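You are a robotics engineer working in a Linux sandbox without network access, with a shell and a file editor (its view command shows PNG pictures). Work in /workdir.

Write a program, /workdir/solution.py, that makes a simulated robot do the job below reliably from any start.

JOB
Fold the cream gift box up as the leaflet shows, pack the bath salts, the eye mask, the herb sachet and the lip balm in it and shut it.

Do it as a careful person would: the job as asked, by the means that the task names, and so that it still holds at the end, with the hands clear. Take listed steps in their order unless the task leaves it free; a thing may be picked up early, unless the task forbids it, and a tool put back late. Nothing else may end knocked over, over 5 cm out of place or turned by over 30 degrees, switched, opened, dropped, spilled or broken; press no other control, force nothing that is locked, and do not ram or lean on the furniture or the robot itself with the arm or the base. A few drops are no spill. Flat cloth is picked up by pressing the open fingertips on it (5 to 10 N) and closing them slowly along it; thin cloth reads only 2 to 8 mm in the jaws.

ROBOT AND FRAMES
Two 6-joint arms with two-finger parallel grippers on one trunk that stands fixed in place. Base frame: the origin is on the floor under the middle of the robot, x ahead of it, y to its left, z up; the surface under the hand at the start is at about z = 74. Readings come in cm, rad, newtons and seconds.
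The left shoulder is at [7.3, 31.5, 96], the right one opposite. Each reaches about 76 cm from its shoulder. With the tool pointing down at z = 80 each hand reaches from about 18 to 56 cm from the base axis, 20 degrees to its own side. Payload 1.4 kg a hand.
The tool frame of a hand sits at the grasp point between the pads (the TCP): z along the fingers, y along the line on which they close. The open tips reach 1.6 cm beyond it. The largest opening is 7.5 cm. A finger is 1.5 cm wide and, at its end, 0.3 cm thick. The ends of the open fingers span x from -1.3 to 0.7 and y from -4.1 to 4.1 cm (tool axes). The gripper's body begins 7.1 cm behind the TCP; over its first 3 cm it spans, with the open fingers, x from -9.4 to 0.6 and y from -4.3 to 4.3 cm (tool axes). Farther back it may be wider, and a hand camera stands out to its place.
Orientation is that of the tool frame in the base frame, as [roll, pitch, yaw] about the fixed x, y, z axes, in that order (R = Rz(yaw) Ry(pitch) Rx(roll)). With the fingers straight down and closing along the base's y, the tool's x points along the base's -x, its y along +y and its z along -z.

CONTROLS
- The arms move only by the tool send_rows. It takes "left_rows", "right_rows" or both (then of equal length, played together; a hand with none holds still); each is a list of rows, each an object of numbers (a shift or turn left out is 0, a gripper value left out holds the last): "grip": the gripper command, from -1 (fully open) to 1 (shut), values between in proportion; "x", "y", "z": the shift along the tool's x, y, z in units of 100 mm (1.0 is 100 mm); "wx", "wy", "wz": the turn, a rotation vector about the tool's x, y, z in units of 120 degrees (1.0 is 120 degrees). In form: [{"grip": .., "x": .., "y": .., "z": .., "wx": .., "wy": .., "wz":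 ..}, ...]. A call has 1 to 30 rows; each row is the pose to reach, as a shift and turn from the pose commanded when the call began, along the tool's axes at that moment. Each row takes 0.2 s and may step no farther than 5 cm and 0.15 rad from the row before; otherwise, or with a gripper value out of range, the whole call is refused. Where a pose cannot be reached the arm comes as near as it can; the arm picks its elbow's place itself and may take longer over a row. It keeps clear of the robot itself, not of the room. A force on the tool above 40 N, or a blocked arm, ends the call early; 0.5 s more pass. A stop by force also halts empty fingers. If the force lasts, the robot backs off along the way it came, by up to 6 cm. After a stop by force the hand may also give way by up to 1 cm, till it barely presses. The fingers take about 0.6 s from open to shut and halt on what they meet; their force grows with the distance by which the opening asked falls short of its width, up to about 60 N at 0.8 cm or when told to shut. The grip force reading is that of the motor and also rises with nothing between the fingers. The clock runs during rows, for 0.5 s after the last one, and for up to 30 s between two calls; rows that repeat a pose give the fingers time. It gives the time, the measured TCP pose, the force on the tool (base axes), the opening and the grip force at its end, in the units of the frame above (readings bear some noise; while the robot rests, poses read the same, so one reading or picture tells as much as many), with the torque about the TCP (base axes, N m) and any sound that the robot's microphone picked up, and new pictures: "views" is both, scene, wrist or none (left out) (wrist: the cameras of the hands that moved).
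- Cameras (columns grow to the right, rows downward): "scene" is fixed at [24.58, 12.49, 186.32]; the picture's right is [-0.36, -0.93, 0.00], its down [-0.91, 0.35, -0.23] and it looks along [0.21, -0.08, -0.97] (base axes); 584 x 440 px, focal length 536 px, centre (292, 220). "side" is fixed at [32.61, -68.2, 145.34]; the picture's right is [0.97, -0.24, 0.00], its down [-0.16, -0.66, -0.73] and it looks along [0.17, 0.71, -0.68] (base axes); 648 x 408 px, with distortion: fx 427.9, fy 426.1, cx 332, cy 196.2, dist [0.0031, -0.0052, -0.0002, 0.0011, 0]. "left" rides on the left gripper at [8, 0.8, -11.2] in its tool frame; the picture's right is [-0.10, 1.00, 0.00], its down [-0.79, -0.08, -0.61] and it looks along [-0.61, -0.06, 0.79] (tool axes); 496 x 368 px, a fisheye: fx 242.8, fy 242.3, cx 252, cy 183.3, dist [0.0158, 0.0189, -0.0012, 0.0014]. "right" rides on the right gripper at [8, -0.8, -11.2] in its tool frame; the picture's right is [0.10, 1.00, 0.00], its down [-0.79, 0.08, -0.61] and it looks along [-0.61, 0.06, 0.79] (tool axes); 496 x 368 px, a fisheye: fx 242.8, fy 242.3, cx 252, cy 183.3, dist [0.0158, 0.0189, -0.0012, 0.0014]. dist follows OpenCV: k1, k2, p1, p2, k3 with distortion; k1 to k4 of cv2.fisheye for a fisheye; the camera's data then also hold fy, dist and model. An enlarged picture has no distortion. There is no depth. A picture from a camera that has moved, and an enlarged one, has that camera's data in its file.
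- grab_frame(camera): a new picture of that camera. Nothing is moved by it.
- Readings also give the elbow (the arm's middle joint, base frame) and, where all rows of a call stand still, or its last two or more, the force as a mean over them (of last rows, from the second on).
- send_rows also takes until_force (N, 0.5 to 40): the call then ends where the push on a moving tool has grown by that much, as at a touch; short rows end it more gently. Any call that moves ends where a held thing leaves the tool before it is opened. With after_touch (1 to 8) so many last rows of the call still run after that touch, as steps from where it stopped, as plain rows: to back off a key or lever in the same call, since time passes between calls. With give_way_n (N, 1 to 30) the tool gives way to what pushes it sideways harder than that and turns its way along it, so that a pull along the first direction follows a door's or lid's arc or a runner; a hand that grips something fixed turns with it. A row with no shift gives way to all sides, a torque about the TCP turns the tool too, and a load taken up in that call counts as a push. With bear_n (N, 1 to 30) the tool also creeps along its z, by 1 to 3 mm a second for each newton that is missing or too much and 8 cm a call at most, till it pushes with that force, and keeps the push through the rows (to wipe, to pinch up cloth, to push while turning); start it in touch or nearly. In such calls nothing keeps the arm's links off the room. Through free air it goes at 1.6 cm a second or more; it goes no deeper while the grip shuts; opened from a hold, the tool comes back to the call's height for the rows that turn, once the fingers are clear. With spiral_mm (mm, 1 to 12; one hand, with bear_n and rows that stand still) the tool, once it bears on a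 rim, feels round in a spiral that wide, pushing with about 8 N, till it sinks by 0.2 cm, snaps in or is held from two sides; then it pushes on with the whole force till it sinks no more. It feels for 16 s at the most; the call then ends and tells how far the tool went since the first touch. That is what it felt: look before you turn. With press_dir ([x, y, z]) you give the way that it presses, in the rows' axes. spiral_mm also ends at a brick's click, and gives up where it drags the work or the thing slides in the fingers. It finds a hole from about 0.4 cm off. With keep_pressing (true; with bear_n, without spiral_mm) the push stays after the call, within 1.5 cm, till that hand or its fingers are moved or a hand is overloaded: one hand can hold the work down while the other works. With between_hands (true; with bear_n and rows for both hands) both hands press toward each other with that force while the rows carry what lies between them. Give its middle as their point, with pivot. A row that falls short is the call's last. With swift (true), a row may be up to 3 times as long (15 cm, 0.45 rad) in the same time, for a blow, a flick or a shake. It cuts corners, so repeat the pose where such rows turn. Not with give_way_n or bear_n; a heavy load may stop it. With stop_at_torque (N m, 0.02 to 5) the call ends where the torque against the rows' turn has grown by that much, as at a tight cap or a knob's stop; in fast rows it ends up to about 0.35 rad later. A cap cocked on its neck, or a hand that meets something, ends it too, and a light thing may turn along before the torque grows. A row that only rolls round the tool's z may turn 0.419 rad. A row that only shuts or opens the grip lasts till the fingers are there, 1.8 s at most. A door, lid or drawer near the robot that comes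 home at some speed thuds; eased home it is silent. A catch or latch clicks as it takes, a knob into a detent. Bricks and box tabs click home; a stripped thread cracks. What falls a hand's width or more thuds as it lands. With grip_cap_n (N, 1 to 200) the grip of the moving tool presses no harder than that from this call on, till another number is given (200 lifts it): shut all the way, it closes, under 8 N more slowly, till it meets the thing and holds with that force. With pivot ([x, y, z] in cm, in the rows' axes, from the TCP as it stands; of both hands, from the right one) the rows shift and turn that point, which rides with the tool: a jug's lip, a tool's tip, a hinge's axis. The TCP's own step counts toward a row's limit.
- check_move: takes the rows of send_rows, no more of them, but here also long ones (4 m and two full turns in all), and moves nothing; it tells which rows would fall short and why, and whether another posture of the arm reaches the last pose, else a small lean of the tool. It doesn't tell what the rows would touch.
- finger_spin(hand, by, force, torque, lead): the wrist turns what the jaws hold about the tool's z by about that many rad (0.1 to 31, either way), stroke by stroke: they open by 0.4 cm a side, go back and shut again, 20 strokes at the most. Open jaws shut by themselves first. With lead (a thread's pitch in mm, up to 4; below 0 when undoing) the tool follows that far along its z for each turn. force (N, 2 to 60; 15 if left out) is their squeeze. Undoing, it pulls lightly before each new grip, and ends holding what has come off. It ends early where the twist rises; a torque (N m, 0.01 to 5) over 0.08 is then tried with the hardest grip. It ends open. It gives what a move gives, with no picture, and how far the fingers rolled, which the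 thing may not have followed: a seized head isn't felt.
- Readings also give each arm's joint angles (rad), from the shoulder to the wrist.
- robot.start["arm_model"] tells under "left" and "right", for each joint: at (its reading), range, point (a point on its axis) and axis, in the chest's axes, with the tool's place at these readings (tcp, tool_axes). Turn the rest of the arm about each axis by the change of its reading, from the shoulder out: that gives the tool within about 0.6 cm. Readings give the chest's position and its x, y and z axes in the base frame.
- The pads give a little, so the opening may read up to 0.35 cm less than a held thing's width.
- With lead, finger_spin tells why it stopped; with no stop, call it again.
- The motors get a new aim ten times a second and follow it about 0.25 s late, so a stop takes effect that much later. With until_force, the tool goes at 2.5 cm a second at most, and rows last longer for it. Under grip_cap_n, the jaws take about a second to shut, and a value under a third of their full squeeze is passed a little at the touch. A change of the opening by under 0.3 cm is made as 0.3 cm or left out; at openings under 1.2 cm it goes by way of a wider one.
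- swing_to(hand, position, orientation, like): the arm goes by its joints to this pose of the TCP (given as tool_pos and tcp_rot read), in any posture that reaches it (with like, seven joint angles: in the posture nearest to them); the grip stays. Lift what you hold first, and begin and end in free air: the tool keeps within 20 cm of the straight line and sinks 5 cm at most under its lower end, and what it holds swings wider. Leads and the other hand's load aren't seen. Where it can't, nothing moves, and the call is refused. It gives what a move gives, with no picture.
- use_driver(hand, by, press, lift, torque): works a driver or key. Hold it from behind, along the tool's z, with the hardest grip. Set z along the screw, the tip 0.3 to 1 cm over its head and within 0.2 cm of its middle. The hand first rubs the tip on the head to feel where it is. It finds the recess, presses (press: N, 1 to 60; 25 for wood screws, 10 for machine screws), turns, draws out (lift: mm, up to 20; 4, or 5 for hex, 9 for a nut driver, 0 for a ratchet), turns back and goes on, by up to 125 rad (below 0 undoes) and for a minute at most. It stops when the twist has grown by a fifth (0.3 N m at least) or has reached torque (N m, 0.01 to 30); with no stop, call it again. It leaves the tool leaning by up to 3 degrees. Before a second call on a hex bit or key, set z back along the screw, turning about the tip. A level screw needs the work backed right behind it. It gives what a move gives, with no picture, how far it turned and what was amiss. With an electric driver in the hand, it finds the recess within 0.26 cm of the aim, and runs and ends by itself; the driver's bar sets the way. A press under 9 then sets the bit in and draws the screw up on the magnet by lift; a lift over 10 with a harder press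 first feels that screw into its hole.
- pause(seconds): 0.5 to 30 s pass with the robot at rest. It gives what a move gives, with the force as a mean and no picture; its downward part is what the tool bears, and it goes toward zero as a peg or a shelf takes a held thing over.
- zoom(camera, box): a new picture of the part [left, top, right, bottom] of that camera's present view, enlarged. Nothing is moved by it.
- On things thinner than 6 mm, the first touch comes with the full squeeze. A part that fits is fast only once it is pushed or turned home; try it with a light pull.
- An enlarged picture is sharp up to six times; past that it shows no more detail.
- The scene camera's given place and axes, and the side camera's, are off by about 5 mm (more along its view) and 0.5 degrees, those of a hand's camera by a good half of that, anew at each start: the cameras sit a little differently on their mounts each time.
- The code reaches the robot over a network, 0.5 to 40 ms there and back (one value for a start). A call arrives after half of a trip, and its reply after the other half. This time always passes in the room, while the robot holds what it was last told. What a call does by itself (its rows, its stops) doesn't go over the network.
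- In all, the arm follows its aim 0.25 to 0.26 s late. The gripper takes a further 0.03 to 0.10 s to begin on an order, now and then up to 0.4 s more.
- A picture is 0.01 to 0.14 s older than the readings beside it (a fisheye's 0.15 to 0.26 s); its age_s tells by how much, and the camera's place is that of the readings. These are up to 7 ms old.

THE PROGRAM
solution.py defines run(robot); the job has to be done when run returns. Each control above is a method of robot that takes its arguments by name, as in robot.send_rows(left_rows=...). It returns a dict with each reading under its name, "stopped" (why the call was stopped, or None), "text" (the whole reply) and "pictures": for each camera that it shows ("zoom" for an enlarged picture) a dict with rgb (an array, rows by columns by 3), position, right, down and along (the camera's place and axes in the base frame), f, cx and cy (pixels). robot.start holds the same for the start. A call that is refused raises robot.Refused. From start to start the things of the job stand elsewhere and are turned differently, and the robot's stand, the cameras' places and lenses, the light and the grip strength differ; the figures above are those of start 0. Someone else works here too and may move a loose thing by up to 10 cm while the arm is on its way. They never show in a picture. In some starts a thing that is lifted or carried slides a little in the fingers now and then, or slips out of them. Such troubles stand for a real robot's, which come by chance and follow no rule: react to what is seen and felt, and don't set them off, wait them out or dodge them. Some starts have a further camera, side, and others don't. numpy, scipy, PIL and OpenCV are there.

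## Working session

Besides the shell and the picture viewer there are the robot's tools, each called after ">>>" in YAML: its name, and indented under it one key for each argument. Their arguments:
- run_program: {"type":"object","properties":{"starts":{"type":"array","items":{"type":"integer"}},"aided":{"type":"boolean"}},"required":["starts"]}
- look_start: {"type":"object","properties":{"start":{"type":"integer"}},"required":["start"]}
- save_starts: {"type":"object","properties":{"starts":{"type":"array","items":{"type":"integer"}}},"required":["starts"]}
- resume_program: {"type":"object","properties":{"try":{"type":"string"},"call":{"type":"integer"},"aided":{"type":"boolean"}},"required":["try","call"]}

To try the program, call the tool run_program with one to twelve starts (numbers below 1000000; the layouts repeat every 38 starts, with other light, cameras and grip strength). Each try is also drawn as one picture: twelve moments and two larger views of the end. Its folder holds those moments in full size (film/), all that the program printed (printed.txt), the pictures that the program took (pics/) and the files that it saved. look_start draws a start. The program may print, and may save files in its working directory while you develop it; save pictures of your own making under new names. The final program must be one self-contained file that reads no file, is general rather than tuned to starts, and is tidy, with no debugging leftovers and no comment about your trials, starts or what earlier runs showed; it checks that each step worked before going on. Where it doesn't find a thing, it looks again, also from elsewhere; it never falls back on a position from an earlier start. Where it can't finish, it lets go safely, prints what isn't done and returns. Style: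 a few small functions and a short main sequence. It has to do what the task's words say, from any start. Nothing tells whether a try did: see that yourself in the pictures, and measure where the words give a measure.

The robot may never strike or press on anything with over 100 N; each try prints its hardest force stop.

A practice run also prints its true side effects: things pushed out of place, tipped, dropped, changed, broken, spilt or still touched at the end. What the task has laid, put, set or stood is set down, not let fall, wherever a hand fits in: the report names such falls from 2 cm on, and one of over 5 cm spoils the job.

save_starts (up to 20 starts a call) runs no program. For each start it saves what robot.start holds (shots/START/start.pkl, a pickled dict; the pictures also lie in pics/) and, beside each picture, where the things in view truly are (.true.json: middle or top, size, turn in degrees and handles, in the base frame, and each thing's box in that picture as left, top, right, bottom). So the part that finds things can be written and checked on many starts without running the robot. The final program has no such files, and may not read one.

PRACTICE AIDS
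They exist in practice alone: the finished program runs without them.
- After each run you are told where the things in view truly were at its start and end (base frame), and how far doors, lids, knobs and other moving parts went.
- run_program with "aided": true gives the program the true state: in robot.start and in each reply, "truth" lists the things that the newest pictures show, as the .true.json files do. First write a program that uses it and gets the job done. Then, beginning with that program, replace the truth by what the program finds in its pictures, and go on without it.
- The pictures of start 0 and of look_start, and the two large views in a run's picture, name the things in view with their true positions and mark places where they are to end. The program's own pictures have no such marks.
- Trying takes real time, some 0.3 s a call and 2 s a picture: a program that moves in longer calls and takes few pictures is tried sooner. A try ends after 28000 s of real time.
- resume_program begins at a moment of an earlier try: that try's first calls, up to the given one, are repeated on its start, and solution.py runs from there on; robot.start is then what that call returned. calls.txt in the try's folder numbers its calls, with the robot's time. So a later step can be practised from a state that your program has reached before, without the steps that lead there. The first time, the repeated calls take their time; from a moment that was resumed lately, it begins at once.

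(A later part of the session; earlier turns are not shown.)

```bash
cd /workdir && cat src/plan.py
```

```text
# ---------------------------------------------------------------- choosing postures and ways

Step = namedtuple("Step", "pose width angles axes load squeeze base", defaults=(np.eye(3), 0.0, 0.0, "floor"))
Step.__doc__ = """A hand's pose in the box frame, its opening, the creases' angles by then, the pushed panel's axes (along
its crease, out from it, into it), the force that it should take, one to keep up towards the crease, and the panel
that lies on the table."""

PIN_FORCE = 24.0
MOST_PUSH = 15.0
ELBOW_RESERVE = np.array([0, 0, 0.18, 0, 0, 0])
FLOOR = list(product((-5.5, -3, 0, 3, 5.5), (-5, -2.5, 0, 2.5, 5)))
ON_FLOOR = [(0.0, spot) for spot in FLOOR]
LEGS = {(6, 0): 0.0, (2, 0): 0.1, (0, 0): 0.2, (12, 0): 0.2, (0, 8): 0.2}    # a way's ends: cm up, cm back along the tool, and the cost
DETOURS = np.array([[0, -1, 0.3, 0.5, 0, 0], [0, 1, -1.6, 0.6, 0, 0], [0, 0, 0, 0, 0, 3]])    # joints' turns: up, outward, round


class Work:
    """The robot and what it knows of its workplace."""

    def __init__(self, robot):
        self.robot, self.belief = robot, Belief()
        self.arms = [Arm(robot, hand, self.belief) for hand in SIDE]
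        self.arms[0].partner, self.arms[1].partner = self.arms[::-1]
        self.scene, self.tints = None, {}
        self.edge, self.board, self.things = 0.0, None, np.zeros((0, 4))
        self.gifts, self.packed, self.expected = {}, {}, {}
        self.holder, self.caution = None, 0.0

    def panels(self, angles, base="floor"):
        maps = folded({**self.belief.angles, **angles})
        return self.belief.box @ inverse(maps[base]) @ np.array(list(maps.values()))

    def card(self):
        """Points along the panels' edges, in the box frame."""
        return place_points(np.array(list(folded(self.belief.angles).values()))[EDGE_PANEL], EDGE_POINT)[::3]

    def turned(self, vector):
        return self.belief.box[:3, :3] @ vector

    def on_table(self, point):
        """How far behind the table's edge a point of the box frame lies."""
        return carry(self.belief.box, point)[0] - self.edge

    def ground(self, x, y):
        """The height of the board, the box's floor or the table."""
        if self.board is None or np.all(np.abs(carry(inverse(self.board), [x, y, TABLE])) < BOARD / 2):
            return TABLE + BOARD[2]
        return TABLE + CARD * np.all(np.abs(carry(inverse(self.belief.box), [x, y, TABLE])) < 8)


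def bulk(arm):
    """The room that an arm takes up; the robot also keeps the other one clear of where it is aimed."""
    return np.vstack([arm_balls(arm.hand, q, arm.width) for q in (arm.wanted + arm.belief[arm.hand], joints_for(arm.hand, arm.aim))])


def crowding(work, balls, room, panels, touching, others, budget=np.inf):
    """What speaks against an arm's place, for what is near it."""
    gap = min(gaps_to_ledge(room, 1, TRUNK_FRONT, TRUNK_TOP).min() - 0.5, gap_between(balls[:-LINKS], balls[-1:]),
              *(gap_between(room, other) for other in others))
    cost = penalty(gap - work.caution, 1.0, 3.5) + penalty(gap_between(balls, work.things), 0.7, 2.5)
    if cost > budget:
        return np.inf
    gaps, table = gaps_to_panels(balls, panels), gaps_to_ledge(balls, -1, work.edge, TABLE)
    fingers = np.arange(len(balls)) < 2 * len(FINGER)
    gaps[np.resize([name in touching for name in PANELS], len(gaps))] += 0.7 + 0.7 * fingers
    return cost + penalty(min(gaps.min(), (table + fingers).min()), 0.3, 1.3)


def awkward(work, hand, q, width, panels, touching=(), others=(), push=None, budget=np.inf):
    """What speaks against a posture (infinite if it can't be taken or is over budget), and the room that it takes up."""
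    read = q - work.belief[hand]
    sent = read if push is None else read + push @ jacobian(hand, q)[:3] * (1 + FLEX) / STIFFNESS
    margin = np.min([read - JOINT_LOW - ELBOW_RESERVE, JOINT_HIGH - read, sent - JOINT_LOW, JOINT_HIGH - sent + 0.03]
                    / np.array([1, 1, 1.7, 1, 1, 0.8]))
    cost = penalty(margin, 0.04, 0.25)
    if margin < 0.01 or cost > budget:
        return np.inf, None
    balls = arm_balls(hand, q, width)
    room = np.vstack([balls, arm_balls(hand, sent, width)])
    return cost + crowding(work, balls, room, panels, touching, others, budget - cost), room


def stroke_cost(work, arm, steps, touching, others=()):
    """The same for a whole stroke, judged by some of its steps."""
    total, room, postures = 0.0, [], []
    for step in steps:
        postures.append(joints_for(arm.hand, work.belief.box @ step.pose))
        if np.any((postures[-1] < JOINT_LOW) | (postures[-1] > JOINT_HIGH)):
            return np.inf, None
    for step, q in zip(steps, postures):
        push = work.turned(step.axes @ [0, -step.squeeze, step.load]) if step.load else None
        cost, balls = awkward(work, arm.hand, q, step.width, work.panels(step.angles, step.base), touching, others, push)
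        if cost > UNFIT:
            return np.inf, None
        total, room = max(total, cost) + 0.2 * min(total, cost), room + [balls]
    return total, [np.vstack(room)]


def choose_pin(spots, work, arm, steps, others):
    """Where and how a hand best presses the card down, out of the way of a stroke. spots: (cost, (x, y))"""
    panels, side = np.vstack([work.panels(step.angles, step.base) for step in steps]), SIDE[arm.hand]
    options = [(cost + (tilt / 50) ** 2 + abs(camera) / 900, (spot, side * way, tilt, side * way + camera))
               for cost, spot in spots if work.on_table([*spot, 0]) > 2
               for way, tilt, camera in product(range(60, 181, 24), (12, 22, 31, 40), (0, -45, 45, -90, 90, 180))]
    if arm is work.holder:
        here = carry(inverse(work.belief.box), arm.goal[:3, 3])[:2]
        options += [(cost - 1.0, "stay") for cost, spot in spots if np.linalg.norm(here - spot) < 1.5]

    def pose(option):
        return arm.goal if option == "stay" else rigid(lean(*option[1:]), carry(work.belief.box, [*option[0], CARD]))

    best, cost = cheapest(options, lambda option, budget: awkward(work, arm.hand, joints_for(arm.hand, pose(option)), 0, panels,
                                                                  (), others, -PIN_FORCE * UP, min(budget, UNFIT))[0])
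    return None if best in (None, "stay") else inverse(work.belief.box) @ pose(best), cost


def share_out(work, options, keys, touching, choose_help):
    """The cost, the arm that works, its option and the helping hand's pose. keys(option) gives telling steps of the work."""
    best = (np.inf, None, None, None)
    for arm in work.arms:
        left = list(options)
        for _ in range(3):
            option, cost = cheapest(left, lambda option, _: stroke_cost(work, arm, keys(option), touching)[0])
            if cost >= best[0]:
                break
            if not choose_help:
                best = (cost, arm, option, None)
                break
            steps, left = keys(option), [pair for pair in left if pair[1] != option]
            pin, more = choose_help(work, arm.partner, steps, stroke_cost(work, arm, steps, touching)[1])
            best = min(best, (cost + more, arm, option, pin), key=lambda plan: plan[0])
            if more < 1.5:
                break
    return best


def way(arm, pose, leave, arrive, *detour):
    """Joint readings that lead to a pose: straight out, across with a detour, straight in."""
    def off(end, up, back):
        return shifted(end, up * UP - back * end[:3, 2])

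    first, bulge = arm.line(off(arm.goal, *leave), pace=2.0), detour @ DETOURS
    last = [arm.joints(off(pose, *row)) for row in np.linspace(arrive, (0, 0), sum(arrive) // 2 + 1)]
    turns = np.abs(last[0] - first[-1]) + 2 * np.abs(bulge)
    part = np.linspace(0, 1, int((turns / [0.075, 0.075, 0.1, 0.1, 0.12, 0.13]).max()) + 2)[1:-1, None]
    return first + list(first[-1] + part * (last[0] - first[-1]) + np.sin(np.pi * part) * bulge) + last


def travel(work, arm, pose, width=None, may_ask=True):
    """Takes a hand through free air to a pose; the other arm may be asked to make way."""
    panels, others = work.panels({}), [bulk(arm.partner)]
    widths = (arm.width, arm.width if width is None else width)
    ends = np.array([arm.goal[:3, 3], pose[:3, 3]])

    def cost_at(q, opening):
        at_end = np.linalg.norm(ends - arm.true_pose(q)[:3, 3], axis=1).min() < 2.5
        balls = arm_balls(arm.hand, q + work.belief[arm.hand], opening)
        return crowding(work, balls, balls, panels, PANELS if at_end else (), others)

    def cost(option, budget):
        path, highest = way(arm, pose, *option), 0.0
        slack = np.minimum(path - JOINT_LOW - ELBOW_RESERVE, JOINT_HIGH - path)
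        if np.any(slack.min(0) < np.minimum(spare, 0.06) - 0.01):
            return np.inf
        for k in sorted(range(len(path)), key=lambda k: k % 4):
            highest = max(highest, cost_at(path[k], np.interp(k, (0, len(path)), widths)) - anyway)
            if highest >= min(budget, UNFIT):
                return np.inf
        return highest

    postures = (arm.wanted, arm.joints(pose))
    anyway, spare = max(map(cost_at, postures, widths)), np.minimum(postures - JOINT_LOW - ELBOW_RESERVE, JOINT_HIGH - postures).min(0)
    options = product(LEGS, LEGS, (0, 0.15, 0.3, 0.5), (0, 0.25, -0.25), (0, 0.3, -0.3))
    best, _ = cheapest([(LEGS[option[0]] + LEGS[option[1]] + 1.5 * np.abs(option[2:]).sum(), option) for option in options], cost)
    if best:
        arm.follow(way(arm, pose, *best), width=widths if abs(widths[1] - widths[0]) > 0.3 else None)
    elif may_ask and not work.holder:
        park(work, arm.partner, False)
        travel(work, arm, pose, width, False)
    else:
        raise Trouble(f"the {arm.hand} arm finds no clear way")


def park(work, arm, may_ask=True):
    pose = rigid(lean(0, 0, SIDE[arm.hand] * 140), [25, SIDE[arm.hand] * 43, 94])
    if apart(arm.goal, pose)[0] > 3:
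        travel(work, arm, pose, None, may_ask)


def let_go(work):
    """Takes the hand that presses the card down off it."""
    arm, work.holder = work.holder, None
    if arm:
        arm.follow([arm.wanted] * 4)
        arm.shift(1.5 * UP)


def stand_back(work, arm):
    let_go(work)
    park(work, arm)


def pin_down(work, arm, pin):
    """Presses the card down with shut fingers; with no pin given, the hand stays on the present one."""
    if pin is None:
        return
    let_go(work)
    park(work, arm.partner)
    travel(work, arm, work.belief.box @ shifted(pin, 1.5 * UP), 0)
    aim(work, arm)
    arm.move(work.belief.box @ pin, pace=0.5)
    arm.press(-0.7 * PIN_FORCE * UP)
    arm.follow([arm.wanted] * 3, push=arm.push * np.clip(PIN_FORCE / max(arm.force[2], 1), 1.0, 1.6))
    work.holder = arm


def brace(work, force):
    """The pressing hand also pushes that way (box frame), against what is to come."""
    arm = work.holder
    arm.follow([arm.wanted] * 2, push=work.turned(force) + arm.push[2] * UP)


def sweep(work, arm, steps, offset=0.0, stuck=np.inf):
    """Pushes a panel through the steps, adding force for as long as the fingertips lag. Tells whether they stayed on it
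    and never lagged by as much as counts for stuck."""
    extra, width = np.zeros(3), arm.width
    for step in steps:
        axes = work.turned(step.axes)
        for _ in range(2):
            force = extra + axes @ [0, -step.squeeze, step.load]
            arm.move(shifted(work.belief.box @ step.pose, offset), push=force / max(1.0, np.linalg.norm(force) / MOST_PUSH),
                     pace=np.interp(step.squeeze, (3, 6, 10), (0.6, 0.3, 0.15)),
                     width=None if abs(step.width - width) < 0.3 else (width, step.width))
            width, (_, out, into) = step.width, arm.lack @ axes
            work.note(arm, step, force @ axes)
            if step.squeeze > 3.5 and out > 1.3 or not step.width and into < -2.8 or into > stuck:
                return False
            lag = axes @ [0, 0 if step.squeeze else out, max(into, 0)]
            extra = 0.75 * extra + 2.5 * lag / max(1.0, np.linalg.norm(lag) / 1.2)
            if np.linalg.norm(lag) < 0.9:
                break
    return True


def withdraw(work):
    """Both hands let go, draw back and go to their parking places."""
    arms, work.holder = sorted(work.arms, key=lambda arm: arm is work.holder), None
    for arm in arms:
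        if gaps_to_panels(hand_balls(arm.pose, arm.width), work.panels({})).min() < 5:
            with suppress(Trouble):
                arm.follow([arm.q] * 3, width=arm.width + 2.3 if 0.1 < arm.width < 2.2 else None)
                arm.move(arm.goal @ rigid(np.eye(3), -4 * UP), pace=1.0)
            arm.relax()
    for arm in arms + arms[:1]:
        with suppress(Trouble):
            park(work, arm, False)


def persist(work, job):
    """Does a job; after a mishap the hands withdraw, and it is taken up again with a fresh look and more room."""
    for work.caution in (0.0, 0.5, 1.0):
        try:
            return job(work)
        except Trouble as trouble:
            print("Taking it up again:", trouble)
            inspect(work)
    job(work)
```

```bash
cd /workdir && cat src/arm.py src/watch.py src/model.py
```

```text
# ---------------------------------------------------------------- moving the soft arms

STIFFNESS = np.array([80.0, 80.0, 80.0, 20.0, 10.0, 10.0]) * 100      # N cm for a radian
FLEX = 0.08                                                           # unread give, as a share of the read one
DRAG_UP = np.array([5.0, 13.0, 12.0, 10.0, 9.0, 7.0]) / 1000          # how far a moving joint trails its aim
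DRAG_DOWN = np.array([5.0, 20.0, 12.0, 12.0, 9.0, 7.0]) / 1000
OPEN = 7.5
FULL_SQUEEZE = 200


class Trouble(Exception):
    pass


def in_short_steps(last, steps):
    """The same aims and openings, with more in between where a row would be too long."""
    short = []
    for aim, width in steps:
        far, angle = apart(last, aim)
        n = int(max(far / 4.6, angle / 0.145)) + 1
        short, last = short + [(between(last, aim, k / n), width) for k in range(1, n + 1)], aim
    return short


class Arm:
    """Moves a hand through true poses, allowing for its joints' offsets, friction and softness."""

    def __init__(self, robot, hand, belief):
        self.robot, self.hand, self.belief, self.partner, self.clicks = robot, hand, belief, None, 0
        self.read(robot.start)
        self.rest(self.read_pose)

    def read(self, reply):
        R = Rotation.from_euler("xyz", reply[self.hand + "_tcp_rot"]).as_matrix()
        self.read_pose = rigid(R, reply[self.hand + "_tool_pos"] + TIP * R[:, 2])
        self.width, self.force = reply[self.hand + "_width"], np.array(reply[self.hand + "_force"])
        self.clicks += reply.get("heard", "").count("click")

    def rest(self, aim):
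        """Starts afresh from where the hand is."""
        self.aim, self.lead, self.push = aim, np.zeros(6), np.zeros(6)
        self.wanted = self.q

    def relax(self):
        """After a call that ended early the robot's aim isn't known; this sets it to where the hand is."""
        self.rest(self.read_pose)
        R = self.aim[:3, :3]
        with suppress(self.robot.Refused):
            self.read(self.robot.swing_to(hand=self.hand, position=(self.aim[:3, 3] - TIP * R[:, 2]).tolist(),
                                          orientation=Rotation.from_matrix(R).as_euler("xyz").tolist()))

    def resume(self, reply):
        """A stop of the other arm has taken this one's push off, too."""
        self.read(reply)
        aim, self.aim = self.aim, self.read_pose
        if np.any(self.push):
            self.play([(between(self.aim, aim, part), None) for part in (0.4, 0.7, 1.0)])
        else:
            self.rest(self.aim)

    @property
    def q(self):
        q = joints_for(self.hand, self.read_pose)
        return q - FLEX * (joints_for(self.hand, self.aim) - q - self.lead)

    def true_pose(self, q):
        return forward(self.hand, q + self.belief[self.hand])[0]

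    @property
    def pose(self):
        return self.true_pose(self.q)

    @property
    def goal(self):
        return self.true_pose(self.wanted)

    @property
    def lack(self):
        return self.goal[:3, 3] - self.pose[:3, 3]

    def joints(self, pose):
        return joints_for(self.hand, pose) - self.belief[self.hand]

    def line(self, *poses, pace=2.5):
        """Joint readings along straight lines through the poses, pace cm a row."""
        path, start = [], self.goal
        for pose in poses:
            far, angle = apart(start, pose)
            n = int(max(far / pace, angle / min(0.11, 0.07 * pace))) + 1
            path += [self.joints(between(start, pose, k / n)) for k in range(1, n + 1)]
            start = pose
        return path

    def script(self, path, push=(0, 0, 0), width=None, hold=0):
        """Aims and openings that play a path while the push on the fingertips (N) goes over to the one given."""
        if np.any((path < JOINT_LOW - 0.03) | (path > JOINT_HIGH + 0.03)):
            raise Trouble(f"the {self.hand} arm can't reach that far")
        aims, pushes = [], np.linspace(self.push, np.pad(push, (0, 6 - len(push))), len(path) + 1)[1:]
        for q, force in zip(path, pushes):
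            self.lead = np.clip(self.lead + 6 * (q - self.wanted), np.minimum(self.lead, -DRAG_DOWN),
                                np.maximum(self.lead, DRAG_UP))
            self.wanted, self.push = q, force
            q = q + self.lead + force @ jacobian(self.hand, q) * (1 + FLEX) / STIFFNESS
            aims.append(forward(self.hand, np.clip(q, JOINT_LOW + 0.01, JOINT_HIGH - 0.01))[0])
        widths = [None] * len(aims) if width is None else np.linspace(*np.resize(width, 2), len(aims) + 1)[1:]
        steps = list(zip(aims, widths))
        return steps + steps[-1:] * hold

    def row(self, aim, width):
        to_tcp = rigid(np.eye(3), -TIP * UP)
        step = inverse(self.aim @ to_tcp) @ aim @ to_tcp
        numbers = [*step[:3, 3] / 10, *np.degrees(rotvec(step[:3, :3])) / 120]
        row = dict(zip(("x", "y", "z", "wx", "wy", "wz"), map(float, numbers)))
        return row if width is None else {**row, "grip": float(1 - 2 * width / OPEN)}

    def play(self, steps, **options):
        """Sends such a script. Where card that slides between the jaws has ended a call, the rest is sent anew."""
        slips = 0
        while steps:
            steps = in_short_steps(self.aim, steps)
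            part, steps = steps[:30], steps[30:]
            reply = self.robot.send_rows(**{self.hand + "_rows": [self.row(*step) for step in part]}, **options)
            self.read(reply)
            why = reply["stopped"] or next((why for key, why in reply.items() if "out of reach" in key), None)
            if reply["stopped"]:
                self.partner.resume(reply)
            if not why:
                self.aim = part[-1][0]
            elif "left the tool" in why and slips < 5:
                done = re.search(r"row (\d+)", why)
                self.aim, steps, slips = self.read_pose, part[int(done[1]) - 1 if done else 0:] + steps, slips + 1
            else:
                missed = np.linalg.norm(self.goal[:3, 3] - self.true_pose(joints_for(self.hand, self.read_pose))[:3, 3])
                self.relax()
                if missed > 1.5:
                    raise Trouble(f"a move was stopped: {why}")
                return

    def follow(self, path, push=(0, 0, 0), width=None, hold=0, squeeze=FULL_SQUEEZE):
        self.play(self.script(path, push, width, hold), **({} if width is None else {"grip_cap_n": squeeze}))

    def move(self, *poses, pace=2.5, **options):
        self.follow(self.line(*poses, pace=pace), **options)

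    def shift(self, by, **options):
        self.move(shifted(self.goal, by), **options)

    def settle(self, within=0.1):
        """In free air: takes up what the hand still lacks of its goal."""
        for _ in range(3):
            if np.linalg.norm(self.lack) < within:
                break
            goal, self.wanted = self.wanted, self.q
            self.lead = np.clip(joints_for(self.hand, self.aim) - self.wanted, -2 * DRAG_DOWN, 2 * DRAG_UP)
            self.follow([goal])

    def grip(self, width, **options):
        self.follow([self.wanted], push=self.push, width=width, **options)

    def press(self, force):
        """Pushes with that force (N) from where the fingertips are."""
        self.wanted, force = self.q, np.pad(force, (0, 6 - len(force)))
        self.lead = np.clip(6 * (force @ jacobian(self.hand, self.wanted)) / STIFFNESS, -DRAG_DOWN, DRAG_UP) * 0.5
        self.follow([self.wanted] * (2 + int(np.linalg.norm(force) / 3)), push=force)


# ---------------------------------------------------------------- keeping track by the cameras

STANCES = (((0, 0, 14), 140, 15, 160, OPEN), ((4, 2, 7), 120, 35, 120, 0), ((-5, 2, 7), 70, 20, 70, 0))


def seen(work, pic, arm=None):
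    blockers = np.vstack([arm_balls(each.hand, each.q + work.belief[each.hand], each.width) for each in work.arms])
    return View(work.belief, pic, arm, blockers, work.tints.get(arm and arm.hand, 0.0), work.edge)


def hand_view(work, arm):
    work.belief.stray(arm.hand)
    return seen(work, work.robot.grab_frame(camera=arm.hand)["pictures"][arm.hand], arm)


def box_view(work):
    """The scene camera's picture, enlarged round the box."""
    pic, points = work.scene, carry(work.belief.box, work.card())
    middle, size = (points.min(0) + points.max(0)) / 2, 2 * np.array([pic["cx"], pic["cy"]])
    part = size * min(1.0, (np.ptp(points, axis=0).max() / 2 + 26) * pic["f"] / np.linalg.norm(middle - pic["position"]) / size[1])
    corner = np.clip(pixels(pic, carry(inverse(camera_pose(pic)), middle)) - part / 2, 0, size - part)
    return seen(work, work.robot.zoom(camera="scene", box=[int(v) for v in (*corner, *(corner + part))])["pictures"]["zoom"])


def locate(work, views):
    """Fits the box to pictures, and searches the first one if it isn't where it was. Returns how far it has moved."""
    belief = work.belief
    belief.doubt("box", [0.2, 0.2, 0, 0.015])
    (x, y, _, yaw), was, before = belief["box"], belief.box, (belief.x.copy(), belief.P.copy())
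    share = np.mean([fit_box(view) for view in views])
    if share < 0.65:
        unmoved, (belief.x, belief.P), near = (belief.x, belief.P), before, np.arange(-12, 13, 2)
        belief.assume("box", find_box(views[0], x + near, y + near, np.degrees(yaw) + np.arange(-30, 31, 10)), [1.0, 1.0, 0.05, 0.06])
        if np.mean([fit_box(view) for view in views]) < share + 0.1:
            belief.x, belief.P = unmoved
    return np.dot(apart(was, belief.box), (1, 12))


def aim(work, arm):
    """Corrects where a hand is taken to be beside the box, by a picture from where it stands."""
    if locate(work, [box_view(work), hand_view(work, arm)]) > 2.5:
        raise Trouble("the box has been moved")


def read_box(work, views):
    """The front wall's top is too narrow to be read."""
    work.belief.doubt("creases", [0.8 * (name != "top") for name in CREASES])
    for name, angle in work.expected.items():
        work.belief.assume(name, angle, 0.2 if name == "top" else 10.0)
    locate(work, views)
    amiss = {name: work.belief.angles[name] for name, support in zip(CREASES, sum(view.support for view in views)) if support < -10}
    likely = {name: angle for name, angle in {**amiss, **work.expected}.items() if name != "top"}
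    if likely:
        read_creases(work.belief, views, likely)
        locate(work, views)


def look(work, arm=None, away=False):
    """Finds where the box is, and how far the creases that were worked on, or are amiss, have come.
    The arm's camera helps; then that arm may go away, out of the scene camera's view."""
    views = [hand_view(work, arm)] if arm else []
    if away:
        read_box(work, [box_view(work), *views])
        park(work, arm)
    read_box(work, [box_view(work), *views])
    work.expected = {}


def hover(work, arm, spot, towards, tilt, camera, width):
    """Brings a hand over the box, or as near to that as it can come."""
    side = SIDE[arm.hand]
    places = np.linspace(work.belief["box"][:3] + np.multiply(spot, [1, side, 1]), [29, side * 28, TABLE + 15], 13)
    pose, _ = cheapest([(k / 3, rigid(lean(side * towards, tilt, side * camera), place)) for k, place in enumerate(places)],
                       lambda pose, _: awkward(work, arm.hand, joints_for(arm.hand, pose), OPEN, work.panels({}))[0])
    travel(work, arm, pose, width)


def inspect(work):
    """A look with both hands out of the way, helped by the camera of the nearer one."""
    withdraw(work)
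    read_box(work, [box_view(work)])
    arm = max(work.arms, key=lambda arm: SIDE[arm.hand] * work.belief["box"][1])
    hover(work, arm, *STANCES[0])
    look(work, arm, away=True)


def calibrate(work, arm):
    """Three pictures of the flat blank tell the joints' offsets and the hand camera's place."""
    for stance in STANCES:
        hover(work, arm, *stance)
        work.robot.pause(seconds=0.5)
        view = hand_view(work, arm)
        fit_fingertips(view)
        locate(work, [box_view(work), view])
    park(work, arm)


def table_views(work):
    """Pictures of the table: the scene camera's, then the hands' from one place after another."""
    withdraw(work)
    yield seen(work, work.robot.grab_frame(camera="scene")["pictures"]["scene"])
    for arm, (x, y, camera) in product(work.arms, ((33, 22, 180), (40, 30, 135), (30, 0, 150))):
        with suppress(Trouble):
            travel(work, arm, rigid(lean(180, 10, SIDE[arm.hand] * camera), [x, SIDE[arm.hand] * y, TABLE + 20]), OPEN)
        yield hand_view(work, arm)


def seek_gifts(work, names):
    for view in table_views(work):
        found = {name: find_gift(view, name, work.ground) for name in names}
        work.gifts.update({name: place for name, place in found.items() if place is not None})
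        names = [name for name in names if found[name] is None]
        if not names:
            return
    raise Trouble(f"the {names[0]} isn't to be found")


def see_gift(work, view, name):
    """Brings a gift's place up to date, and tells how far off it was."""
    was, place = work.gifts[name], find_gift(view, name, work.ground)
    if place is None:
        seek_gifts(work, [name])
        return np.inf
    work.gifts[name] = np.array([*place[:3], was[3] + (place[3] - was[3] + np.pi / 2) % np.pi - np.pi / 2])
    return np.linalg.norm((work.gifts[name] - was) * [1, 1, 1, 3])


def survey(work):
    """Finds the table's edge and colour, the leaflet and the blank in the pictures from the start."""
    pictures = work.robot.start["pictures"]
    work.scene = pictures["scene"]
    work.edge = table_edge(seen(work, work.scene))
    for arm in (None, *work.arms):
        work.tints[arm and arm.hand] = table_tint(seen(work, pictures[arm.hand if arm else "scene"], arm), work.edge)
    view = seen(work, work.scene)
    work.things = find_leaflet(view, work.edge)
    work.belief.assume("box", find_box(view, work.edge + np.arange(3, 40, 3), range(-45, 20, 3), range(0, 360, 15)), SPREAD["box"])
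    fit_box(view)


def get_ready(work):
    for arm in work.arms:
        park(work, arm)
    for arm in work.arms:
        calibrate(work, arm)
    seek_gifts(work, list(GIFTS))
    row = np.array(list(work.gifts.values()))[:, :2]
    along = np.linalg.svd(row - row.mean(0))[2][0]
    work.board = placed([*row.mean(0), TABLE, np.arctan2(-along[0], along[1])])
    balls = carry(work.board, plane(np.linspace(-4.5, 4.5, 4), np.linspace(-13, 13, 11), BOARD[2]).reshape(-1, 3))
    work.things = np.vstack([work.things, np.pad(balls, ((0, 0), (0, 1)), constant_values=2.0)])


# ---------------------------------------------------------------- the box
# Box frame (cm): origin under the middle of the floor, x to its right side, y to the lid, z up.

TABLE = 74.0
CARD = 0.3


def mirrored(half):
    return half + [(-x, y) for x, y in reversed(half)]


def box_panels():
    """name: (parent, a point of the crease, the way out from the crease, outline in the flat blank)"""
    panels = {
        "floor": (None, (0, 0), (0, 0), mirrored([(8.65, -7.91), (8.65, 7.91)])),
        "front": ("floor", (0, -7.91), (0, -1), mirrored([(8.62, -7.91), (8.77, -8.4), (8.77, -12.81)])),
        "top": ("front", (0, -12.81), (0, -1), mirrored([(8.33, -12.81), (8.33, -13.5)])),
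        "inner": ("top", (0, -13.5), (0, -1), mirrored([(8.32, -13.5), (8.03, -18.08), (6.5, -18.08), (6.2, -18.38),
                                                       (3.22, -18.38), (2.95, -18.08)])),
        "back": ("floor", (0, 7.91), (0, 1), mirrored([(8.6, 7.91), (8.6, 12.81)])),
        "lid": ("back", (0, 12.81), (0, 1), mirrored([(8.22, 12.81), (8.22, 27.6)])),
        "flap": ("lid", (0, 27.6), (0, 1), mirrored([(7.68, 27.6), (6.5, 31.62)])),
    }
    for s, tag in ((1, "+"), (-1, "-")):
        for name, parent, at, out, outline in (
            ("side", "floor", (8.65, 0), (1, 0), [(8.65, -7.57), (13.5, -7.57), (13.5, 7.57), (8.65, 7.57)]),
            ("front ear", "side" + tag, (0, -7.57), (0, -1),
             [(8.95, -7.57), (8.95, -13.45), (12.28, -13.45), (13.3, -11.43), (13.3, -7.57)]),
            ("back ear", "side" + tag, (0, 7.57), (0, 1),
             [(8.95, 7.57), (13.28, 7.57), (13.28, 11.2), (12.26, 13.17), (8.95, 13.17)]),
            ("wing", "lid", (8.2, 0), (1, 0), [(8.2, 13.44), (8.95, 13.6), (9.75, 14.12), (10.6, 15.05), (11.4, 16.25),
                                               (12.22, 17.88), (12.22, 25.25), (8.2, 26.86)]),
        ):
            panels[name + tag] = (parent, (s * at[0], at[1]), (s * out[0], out[1]), [(s * x, y) for x, y in outline])
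    return panels


PANELS = box_panels()
SLOTS = [[(s * 2.9, -7.45), (s * 6.55, -7.45), (s * 6.55, -6.96), (s * 2.9, -6.96)] for s in (1, -1)]


BOARD = np.array([13.0, 30.0, 1.2])         # the gifts lie in a row along it
Gift = namedtuple("Gift", "size hue")
GIFTS = {"bath salts": Gift((6.6, 4.4, 2.0), 149), "eye mask": Gift((7.0, 4.2, 1.8), 192),
         "herb sachet": Gift((6.4, 4.4, 1.8), 256), "lip balm": Gift((6.2, 3.0, 2.0), 336)}


def folded(angles):
    """For each panel, the map from the flat blank to the box frame at these crease angles (degrees)."""
    maps = {"floor": np.eye(4)}
    for name, (parent, at, out, _) in PANELS.items():
        if parent:
            R = rotation(np.radians(angles.get(name, 0.0)) * np.array([out[1], -out[0], 0]))
            pivot = np.array([*at, CARD / 2])
            maps[name] = maps[parent] @ rigid(R, pivot - R @ pivot)
    return maps
```

```bash
cd /workdir && cat src/fold.py
```

```text
# ---------------------------------------------------------------- folding by pushing

Flap = namedtuple("Flap", "shares out end spots force")
FLAPS = {   # how a bend is shared among its creases, the way out, its free end, places along that, the push against it (N)
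    "side+": Flap({"side+": 1.0}, np.array([1, 0, 0]), 13.5, (-3, 0, 3), 11.0),
    "side-": Flap({"side-": 1.0}, np.array([-1, 0, 0]), 13.5, (-3, 0, 3), 11.0),
    "front": Flap({"front": 0.62, "top": 0.2, "inner": 0.18}, np.array([0, -1, 0]), 18.08, (0,), 5.0),
}
# Where the box is best placed for each part of the work: x, y and its turn.
FOR_WALLS, FOR_WINGS, FOR_LID = (37, -12, 175), (42, -9, 140), (38, -10, 165)
FOR_PACKING, FOR_SHUTTING = (35, -4, 160), (38, -10, 180)
OVERHANG_FROM = 27  # with the table's edge so far off, the near side can stick out over it
TAPER = 14.0        # degrees between a finger's back and the tool's axis
OVERBEND = 140      # a little past the most that a crease bends; only so it stays near a right angle
HEEL = np.array([-10.4, 0, -7.9])      # the corner of the gripper's body, from the fingertips
ATTEMPTS = 9
SIDES = ("side+", "side-")
WALL_SPOTS = (0, -1, 3)     # where a side wall is held; nearer the front, a finger would unlatch the inner wall
LATCHED = {"front": 90, "top": 77, "inner": 102, "front ear+": 90, "front ear-": 90, "side+": 88.5, "side-": 88.5}
CREEP = 4.0         # seconds for which a bend is held


def stages(*stops, by):
    """Evenly spaced rows of numbers through the stops; none changes by more than `by` at a time."""
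    rows = [np.array(stops[0], float)]
    for a, b in zip(stops, stops[1:]):
        rows += list(np.linspace(a, b, int(np.abs(np.subtract(b, a)).max() / by) + 2)[1:])
    return rows


def crease_moment(angle, rest):
    """N cm that a crease takes at an angle, coming from the one at which it rests."""
    return 0.55 * np.clip(angle - rest, 0, 0.36 * angle + 6.4)


def flap_step(flap, option, now, angles, roll, depth, squeeze=0.0):
    """Shut fingers, rolled inward, with their back on a flap's free end and their tips `depth` past it."""
    spot, camera, pitch = option
    along, last = cross(flap.out, UP), list(flap.shares)[-1]
    panel = folded(angles)[last]
    axes = panel[:3, :3] @ np.column_stack([along, flap.out, UP])
    R = turn(along, roll) @ turn(flap.out, pitch) @ frame(-UP, camera * along)
    down = turn(along, roll + TAPER) @ -UP
    past = down if down @ axes[:, 2] < 0 else -axes[:, 1]
    tip = carry(panel, flap.end * flap.out + spot * along) + depth * past + 0.2 * turn(along, roll) @ flap.out
    return Step(rigid(R, tip), 0.0, angles, axes, crease_moment(angles[last], now[last]) / 4.0, squeeze)


def bend(flap, angles):
    return sum(angles[name] for name in flap.shares)


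def bent(flap, now, total):
    """A flap's angles when it is bent on from the present ones to that total."""
    return {name: now[name] + share * (total - bend(flap, now)) for name, share in flap.shares.items()}


def end_height(flap, angles):
    return carry(folded(angles)[list(flap.shares)[-1]], flap.end * flap.out)[2]


def prise_steps(flap, option, now):
    """A flap that lies flat rises by friction on its edge, so long as the finger's back overhangs it."""
    rows = stages((0, 0), (22, 15), (35, 18), by=3.3)
    return [flap_step(flap, option, now, bent(flap, now, a), roll, 0, flap.force) for a, roll in rows]


def side_steps(flap, option, now, depth):
    start = bend(flap, now)
    squeeze = np.interp(start, (15, 35), (8.0, 2.0))
    rows = stages((start, -10, depth, squeeze), (max(45, start + 5), -10, depth, 0.75 * squeeze), by=7)[:-1]
    rows += stages(rows.pop(), (max(75, start + 8), 0, 1.3, 2.0), (90, 0, 1.6, 0.0), (OVERBEND, 0, 1.4, 0.0), by=12)
    steps = [flap_step(flap, option, now, bent(flap, now, a), *more) for a, *more in rows]
    return steps + [steps[-1]._replace(load=steps[-1].load + 2)]


def front_steps(flap, option, now, depth):
    rows = stages((now["front"], 1, -12, depth, 4.0), (max(48, now["front"] + 5), 6, -12, depth, 2.0), (84, 8, -15, 1.3, 0.0), by=10)
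    return [flap_step(flap, option, now, dict(front=front, top=top, inner=top), *more) for front, top, *more in rows]


def roll_steps(flap, option, now, depth):
    """One of the open fingers carries the inner wall over the ears and tucks it in; the other comes to back the front wall."""
    hook, steps = now["top"] + now["inner"], []
    stops = [(bend(flap, now), now["front"], now["top"], 2.0, -15, -14.5), (84 + hook, 76, now["top"] + 2, 2.0, -26, -10.2)]
    stops += [stop for stop in ((162, 81, 3, 1.8, -35, -8.9), (171, 88, 4, 1.6, -32, -8.3), (185, 85, 5, 1.6, -23, -8.8), (197, 85, 8, 1.6, -15, -9.2),
                                (236, 85, 30, 1.6, 0, -9.5)) if stop[0] > 88 + hook]
    for a, front, top, depth, roll, behind in stages(*stops, by=12):
        step = flap_step(flap, option, now, dict(front=front, top=top, inner=a - front - top), roll, depth)
        closing = turn(cross(flap.out, UP), roll) @ flap.out
        width = np.clip((behind - step.pose[1, 3]) / closing[1], 1.3, 6.0) if a > 85 + hook else 4.2
        step = step._replace(pose=shifted(step.pose, closing * width / 2), width=width)
        if a > 178:
            steps.append(step._replace(axes=-np.eye(3), load=np.interp(a, (160, 200, 230), (2, 6, 8))))
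        else:
            steps.append(step._replace(axes=turn([-1, 0, 0], front) @ np.diag([-1, -1, 1]), load=(front - now["front"]) / 30,
                                       squeeze=np.interp(a, (150, 170), (0.7, 1.8))))
    R, x = steps[-1].pose[:3, :3], steps[-1].pose[0, 3]
    return steps + [Step(rigid(R, [x, -7.45, z - (R @ HEEL)[2]]), 1.05, LATCHED) for z in (5.15, 10.0)]


def flap_options(flap):
    return [((pitch / 25) ** 2 + abs(spot) / 40, (spot, camera, pitch))
            for spot, camera, pitch in product(flap.spots, (1, -1), (0, -12, 12, -24, 24, -33, 33))]


def engage(work, arm, step):
    """Brings the fingertips to a flap's end, by way of the table if they belong on it. Returns how far off they read."""
    out = work.turned(unit(cross(UP, step.axes[:, 0])))
    travel(work, arm, shifted(work.belief.box @ step.pose, 1.2 * out + 1.2 * UP), step.width)
    aim(work, arm)
    start, down = work.belief.box @ step.pose, np.zeros(3)
    if step.pose[2, 3] > 0.3 or work.on_table(step.pose[:3, 3]) < 0:
        arm.move(shifted(start, 1.0 * out), pace=0.5)
        arm.settle(0.2)
    else:
        down = -4 * UP
        arm.move(shifted(start, 0.9 * out - 0.2 * UP), pace=0.3, push=down / 2)
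        start[2, 3] = arm.pose[2, 3]
    if step.squeeze > 5:
        arm.move(start, pace=0.25, push=-5 * out + down)
        arm.follow([arm.wanted] * 4, push=-step.squeeze * out + down)
    work.note(arm, step, arm.pose[:3, 3] - (work.belief.box @ step.pose)[:3, 3])
    return np.clip(arm.pose[:3, 3] - (work.belief.box @ step.pose)[:3, 3], -0.7, 0.7) * (step.squeeze > 5)


def prise(work, arm, steps):
    """Tells whether the flap came up; the gap that it then leaves is too small to be seen."""
    lifted = sweep(work, arm, steps[1:], engage(work, arm, steps[0]))
    if lifted:
        work.robot.pause(seconds=CREEP)
    arm.shift(2.0 * work.turned(unit(cross(UP, steps[0].axes[:, 0]))), pace=0.5)
    return lifted


def push_over(work, arm, steps, back):
    """Pushes a flap along the steps, holds it there, and goes back with it till it has sprung back."""
    offset = engage(work, arm, steps[0])
    if sweep(work, arm, steps[1:], offset):
        work.robot.pause(seconds=CREEP)
        arm.move(*[shifted(work.belief.box @ step.pose, offset) for step in back], pace=1.2)
    arm.move(at_height(arm.goal, max(TABLE + 6.5, arm.goal[2, 3] + 2.5)), pace=1.5)


def raise_side(work, arm, steps):
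    back = [step for step in steps[::-1] if sum(step.angles.values()) > 60]
    push_over(work, arm, steps, back + [back[-1]._replace(pose=shifted(back[-1].pose, -back[-1].axes[:, 2]))])


def raise_front(work, arm, steps):
    push_over(work, arm, steps, [steps[-1]._replace(pose=shifted(steps[-1].pose, [0, -5, 0]))])


def roll_over(work, arm, steps):
    """In the end the gripper's body presses on the wall's top while the jaws knead the inner wall, till both tabs click."""
    sweep(work, arm, steps[1:-2], engage(work, arm, steps[0]))
    pose, clicks = steps[-2].pose, arm.clicks + 2
    heel = wrench(-UP, work.turned(0.8 * pose[:3, :3] @ HEEL))
    arm.move(work.belief.box @ pose, pace=0.12, push=10 * heel, width=(arm.width, 1.05), hold=2)
    for force, width in product((20, 20, 21, 22, 23, 24, 24), (0.6, 1.6)):
        if arm.clicks < clicks and np.linalg.norm(arm.lack) < 2:
            arm.follow([arm.wanted] * 5, push=force * heel, width=width)
            work.note(arm, steps[-1], arm.force)
    if arm.clicks >= clicks:
        work.expected = {}
        for name, angle in LATCHED.items():
            work.belief.assume(name, angle, 0.2)
    arm.follow([arm.wanted] * 4, width=3.0)
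    arm.move(work.belief.box @ steps[-1].pose, width=(3.0, 6.8))


def fold_flap(work, name, make_steps, perform, outcome, least, start=None, may_prise=False, ways=None, also=()):
    """Folds a flap up from the table, with the other hand pressing the floor down, till it stays bent by the least angle.
    start() opens a gap under it."""
    flap, failed = FLAPS[name], []
    spots = [(cross([*spot, 0], flap.out)[2] ** 2 / 8 + (spot @ flap.out[:2] - 2) ** 2 / 60, spot) for spot in FLOOR]

    def gap(option):
        """The room under the flap's end; a fingertip can't stand on the table close to its edge."""
        height, behind = end_height(flap, work.belief.angles), work.on_table(flap.end * flap.out + option[0] * cross(flap.out, UP))
        return 1.3 if behind < -2.0 else min(height, 1.3) if behind > 2.0 or height > 0.8 else -1.0

    @lru_cache(None)
    def keys(option, room):
        now = work.belief.angles
        steps = make_steps(flap, option, now if room > 0.3 else bent(flap, now, 10), max(room, 0.8))
        first = steps[0] if room > 0.3 else prise_steps(flap, option, now)[0]
        lifted = [] if room > 0.3 else prise_steps(flap, option, now)[-1:]
        return steps[-1:] + steps[-3::-3] + [first, first._replace(pose=shifted(first.pose, 1.2 * (flap.out + UP)))] + lifted

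    def plan():
        options = [(cost + failed.count(option), option) for cost, option in ways or flap_options(flap) if gap(option) > (-1 if may_prise else 0.3)]
        return share_out(work, options, lambda option: keys(option, gap(option)), (*flap.shares, *also), partial(choose_pin, spots))

    for attempt in range(ATTEMPTS):
        if bend(flap, work.belief.angles) > least - attempt:
            return
        if start:
            start()
        keys.cache_clear()
        arm, option, pin = with_room(work, FOR_WALLS, plan)
        pin_down(work, arm.partner, pin)
        brace(work, 0.5 * flap.force * flap.out)
        if gap(option) > 0.3:
            work.expected = outcome
            perform(work, arm, make_steps(flap, option, work.belief.angles, gap(option)))
            look(work, arm)
        elif prise(work, arm, prise_steps(flap, option, work.belief.angles)):
            work.belief.assume(name, 9.0, 0.2)
            continue
        failed.append(option)
        if work.belief.angles[name] < 22:
            work.belief.assume(name, 0.0, 0.2)
    raise Trouble(f"the {name} doesn't stay up")


# ---------------------------------------------------------------- folding by gripping and turning

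def grip_step(name, angles, middle, approach, camera, width=0.0):
    """Jaws on a panel's two faces: they come along `approach` and are centred on a point of the blank."""
    R = frame(approach, camera * cross(UP, approach))
    return Step(folded(angles)[name] @ rigid(R, np.array([*middle, CARD / 2]) + R @ [0.9, 0, 1.3]), width, angles)


def wall_hold(name, angle, spot, slant, camera):
    s = PANELS[name][2][0]
    return grip_step(name, {name: angle}, (s * 11.8, spot), turn(UP, slant) @ [-s, 0, 0], camera)


def drawn_back(step):
    return step._replace(pose=step.pose @ rigid(np.eye(3), -3.8 * UP), width=max(step.width, 2.5))


def twist_steps(name, now, middle, approach, camera, early, *stops, lifts=(0, 0, 0)):
    """Open jaws come over a panel, turned `early` degrees ahead of it, shut, take it through the stops and leave it.
    lifts: the upward force (N) at each stop."""
    start = {key: now[key] for key in stops[-1]}
    over = grip_step(name, start, middle, approach, camera, 3.0 + early / 10)
    ahead = grip_step(name, {**start, name: start[name] + early}, middle, approach, camera)
    pad = rigid(np.eye(3), [-0.9, 0, -1.3])
    over = over._replace(pose=rigid(ahead.pose[:3, :3], (over.pose @ pad)[:3, 3]) @ inverse(pad))
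    rows = stages(*[[lift, *(stop[key] for key in start)] for lift, stop in zip((0, *lifts), (ahead.angles, *stops))], by=7)
    steps = [grip_step(name, dict(zip(start, row)), middle, approach, camera)._replace(load=lift) for lift, *row in rows]
    return [drawn_back(over), over, *steps, drawn_back(steps[-1])]


def rest_after(angle):
    return 0.64 * (angle - 12)


def peaks(steps, names):
    """The steps at which these creases are bent most."""
    return sorted({int(np.argmax([step.angles[name] for step in steps])) for name in names})


def twist(work, arm, names, steps):
    """Plays such steps, and waits where a crease is bent most."""
    travel(work, arm, work.belief.box @ steps[0].pose, steps[0].width)
    aim(work, arm)
    work.expected = steps[0].angles
    poses, reached = [work.belief.box @ step.pose for step in steps], 2
    arm.move(poses[0])
    arm.settle(0.2)
    arm.move(poses[1], pace=1.2)
    arm.move(poses[2], pace=0.5, width=(steps[1].width, 0), hold=3)
    work.note(arm, steps[2], np.zeros(3))
    for peak in peaks(steps, names):
        arm.move(*poses[reached + 1:peak + 1], pace=2.0, push=steps[peak].load * UP)
        work.robot.pause(seconds=CREEP)
        work.note(arm, steps[peak], np.zeros(3))
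        reached = peak
    work.expected = {**steps[-1].angles, **{name: 0.9 * rest_after(max(step.angles[name] for step in steps)) for name in names}}
    if steps[0].base == "floor":
        arm.move(*poses[reached + 1:-1], pace=2.0)
    else:
        arm.move(*poses[reached + 1:-2], pace=2.0)
        let_go(work)
        arm.move(poses[-2], pace=1.0)
    arm.grip(steps[-1].width, hold=1)
    arm.move(poses[-1], pace=1.5)


def fold_by_twist(work, names, options, make_steps, touching, spots, liked, least, sagging=()):
    """Bends creases till the first stays at the least angle. spots: where the other hand may press the card down."""
    @lru_cache(None)
    def keys(option):
        steps = make_steps(work.belief.angles, *option)
        return [steps[k] for k in (*peaks(steps, names), 0, 1, -1, *range(4, max(peaks(steps, names)) - 1, 3))]

    for attempt in range(5):
        if work.belief.angles[names[0]] > least - 2 * attempt:
            return
        keys.cache_clear()
        arm, option, pin = with_room(work, liked, lambda: share_out(work, options, keys, touching, spots and partial(choose_pin, spots)))
        pin_down(work, arm.partner, pin) if spots else stand_back(work, arm.partner)
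        twist(work, arm, names, make_steps(work.belief.angles, *option))
        work.expected.update(sagging)
        look(work, arm, away=True)
    raise Trouble(f"the {names[0]} doesn't stay folded")


def fold_ear(work, name):
    side, (s, e) = PANELS[name][0], np.sign(PANELS[name][3][0])

    def make_steps(now, camera, early, slant, end):
        return twist_steps(name, now, (s * 12.0, e * 11.1), turn(UP, slant) @ [-s, 0, 0], camera, early,
                           {side: 87, name: now[name] + early + 10}, {side: 87, name: end}, {side: 84, name: rest_after(end) + 4})

    options = [((early / 35) ** 2 + (slant / 20) ** 2 + (155 - end) / 10, (camera, early, slant, end)) for camera, early, slant, end
               in product((1, -1), (0, 15, 30, 42), (0, -10, 10, -20, 20), (155, 145, 115))
               if rest_after(end) > work.belief.angles[name] + 5]
    spots = [(0.0, spot) for spot in [*product((-4, 0, 4), (-4, 4)), (0, 0), *product((-4, 0, 4), (-15.5, 17, 23))]]
    fold_by_twist(work, [name], options, make_steps, (name, side), spots, FOR_WALLS, 79)


def crease_front(work):
    """Turns the inner wall over while the front wall leans out; a mere push would bend the front wall too far."""
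    def make_steps(now, camera, spot, slant, front, end):
        return twist_steps("inner", now, (spot, -16.7), turn(UP, slant) @ [0, 1, 0], camera, 10,
                           {"front": front, "top": 10, "inner": end}, {"front": 42, "top": 2, "inner": rest_after(end)}, lifts=(-5, 0))

    options = [((slant / 30) ** 2 + abs(spot) / 20 + (118 - end) / 12 + (35 - front) / 30, (camera, spot, slant, front, end))
               for camera, spot, slant, front, end in product((1, -1), (0, -2, 2), (0, -15, 15, -30, 30), (35, 22, 12), (118, 110, 100))]
    fold_by_twist(work, ["inner"], options, make_steps, ("inner", "top"), None, FOR_WALLS, 50)


def raise_back(work):
    """Lifts the lid by its far end, which starts its crease, and then pulls the back wall upright."""
    def make_steps(now, camera, early, spot, slant):
        return twist_steps("flap", now, (spot, 30.6), turn(UP, slant) @ [0, -1, 0], camera, early, {"back": 22, "lid": 66, "flap": 12},
                           {"back": 88, "lid": 10, "flap": 0}, {"back": 42, "lid": 24, "flap": 10}, lifts=(0, 8, 0))

    options = [(((early - 30) / 25) ** 2 + (slant / 30) ** 2 + abs(spot) / 20, (camera, early, spot, slant))
               for camera, early, spot, slant in product((1, -1), (0, 20, 30, 42), (0, -3, 3), (0, -15, 15, -30, 30))]
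    spots = [((5 - spot[1]) / 8, spot) for spot in FLOOR]
    fold_by_twist(work, ["back", "lid"], options, make_steps, ("flap", "lid"), spots, FOR_LID, 30)


def fold_wing(work, name):
    """A wing passes inside the side wall only if it stands square. The tuck flap gives way to the hand."""
    s = np.sign(PANELS[name][2][0])

    def make_steps(now, early, slant):
        held = {"back": now["back"], "lid": now["lid"]}
        return twist_steps(name, now, (s * 11.8, 25.1), turn(UP, -s * slant) @ [0, -1, 0], -s, early,
                           {**held, "flap": -30, name: 155}, {**held, "flap": 0, name: 92})

    options = [((early / 35) ** 2 + ((slant - 26) / 15) ** 2, (early, slant)) for early, slant in product((0, 15, 30, 42), (20, 27, 38))]
    fold_by_twist(work, [name], options, make_steps, (name, "lid", "flap"), ON_FLOOR, FOR_WINGS, 83)


def fold_tuck(work):
    def make_steps(now, camera, early, spot, slant, back):
        return twist_steps("flap", now, (spot, 30.6), turn(UP, slant) @ [0, -1, 0], camera, early,
                           {"back": back, "lid": back - 18, "flap": OVERBEND}, {"back": back + 14, "lid": back, "flap": rest_after(OVERBEND)})

    options = [((early / 35) ** 2 + (slant / 30) ** 2 + abs(spot) / 20 + (25 - back) / 5, (camera, early, spot, slant, back))
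               for camera, early, spot, slant, back in product((1, -1), (0, 25), (0, -3, 3), (0, -15, 15, -30, 30), (25, 20, 15))]
    fold_by_twist(work, ["flap"], options, make_steps, ("flap", "lid"), ON_FLOOR, FOR_LID, 66, {"back": 16, "lid": 27, "flap": 78})


def tip_floor(work, name, walls):
    """Starts a wall's crease: one hand presses that wall down, the other lifts the floor by a side that is up."""
    at, out = (np.array([*v, 0.0]) for v in PANELS[name][1:3])

    def make_steps(now, wall, spot, slant, camera, end):
        hold = wall_hold(wall, now[wall], spot, slant, camera)
        steps = [hold._replace(pose=inverse(folded({name: a})[name]) @ hold.pose, angles={wall: now[wall], name: a}, base=name)
                 for a, in stages((0,), (end,), (rest_after(end),), by=5)]
        return [drawn_back(steps[0]._replace(width=3.5)), steps[0]._replace(width=3.5), *steps, steps[0], drawn_back(steps[0])]

    options = [(abs(spot) / 10 + (slant / 30) ** 2 + (42 - end) / 10, (wall, spot, slant, camera, end))
               for wall, spot, slant, camera, end in product(walls, WALL_SPOTS, (0, -15, 15, -30, 30), (1, -1), (42, 33))]
    spots = [(abs(along) / 10, (at + 2 * out + along * cross(UP, out))[:2]) for along in (-5, -2.5, 0, 2.5, 5)]
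    fold_by_twist(work, [name], options, make_steps, (name, *walls), spots, FOR_WALLS, 9)


# ---------------------------------------------------------------- the leaflet's steps

def fold_sides(work):
    far, near = SIDES if work.turned([1, 0, 0])[0] > 0 else SIDES[::-1]
    fold_flap(work, far, side_steps, raise_side, {far: 81}, 74, may_prise=True)
    fold_flap(work, near, side_steps, raise_side, {near: 81}, 74, partial(tip_floor, work, near, [far]) if work.edge < OVERHANG_FROM else None)


def fold_ears(work):
    for name in ("back ear+", "back ear-", "front ear-", "front ear+"):
        fold_ear(work, name)


def fold_front(work):
    fold_flap(work, "front", front_steps, raise_front, {"front": 45}, 38, partial(tip_floor, work, "front", SIDES))


def roll_front(work):
    ways = [(cost, (spot * camera, camera, -pitch * camera)) for (cost, pitch), spot, camera in product(((0, 25), (1, 20)), (5, 4, 6.3), (1, -1))]
    crease_front(work)
    fold_flap(work, "front", roll_steps, roll_over, {"front": 60, "top": 30, "inner": 70}, 262, ways=ways, also=("front ear+", "front ear-"))


def fold_back(work):
    tip_floor(work, "back", SIDES)
    raise_back(work)


def fold_lid(work):
    fold_wing(work, "wing+")
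    fold_wing(work, "wing-")
    fold_tuck(work)
```

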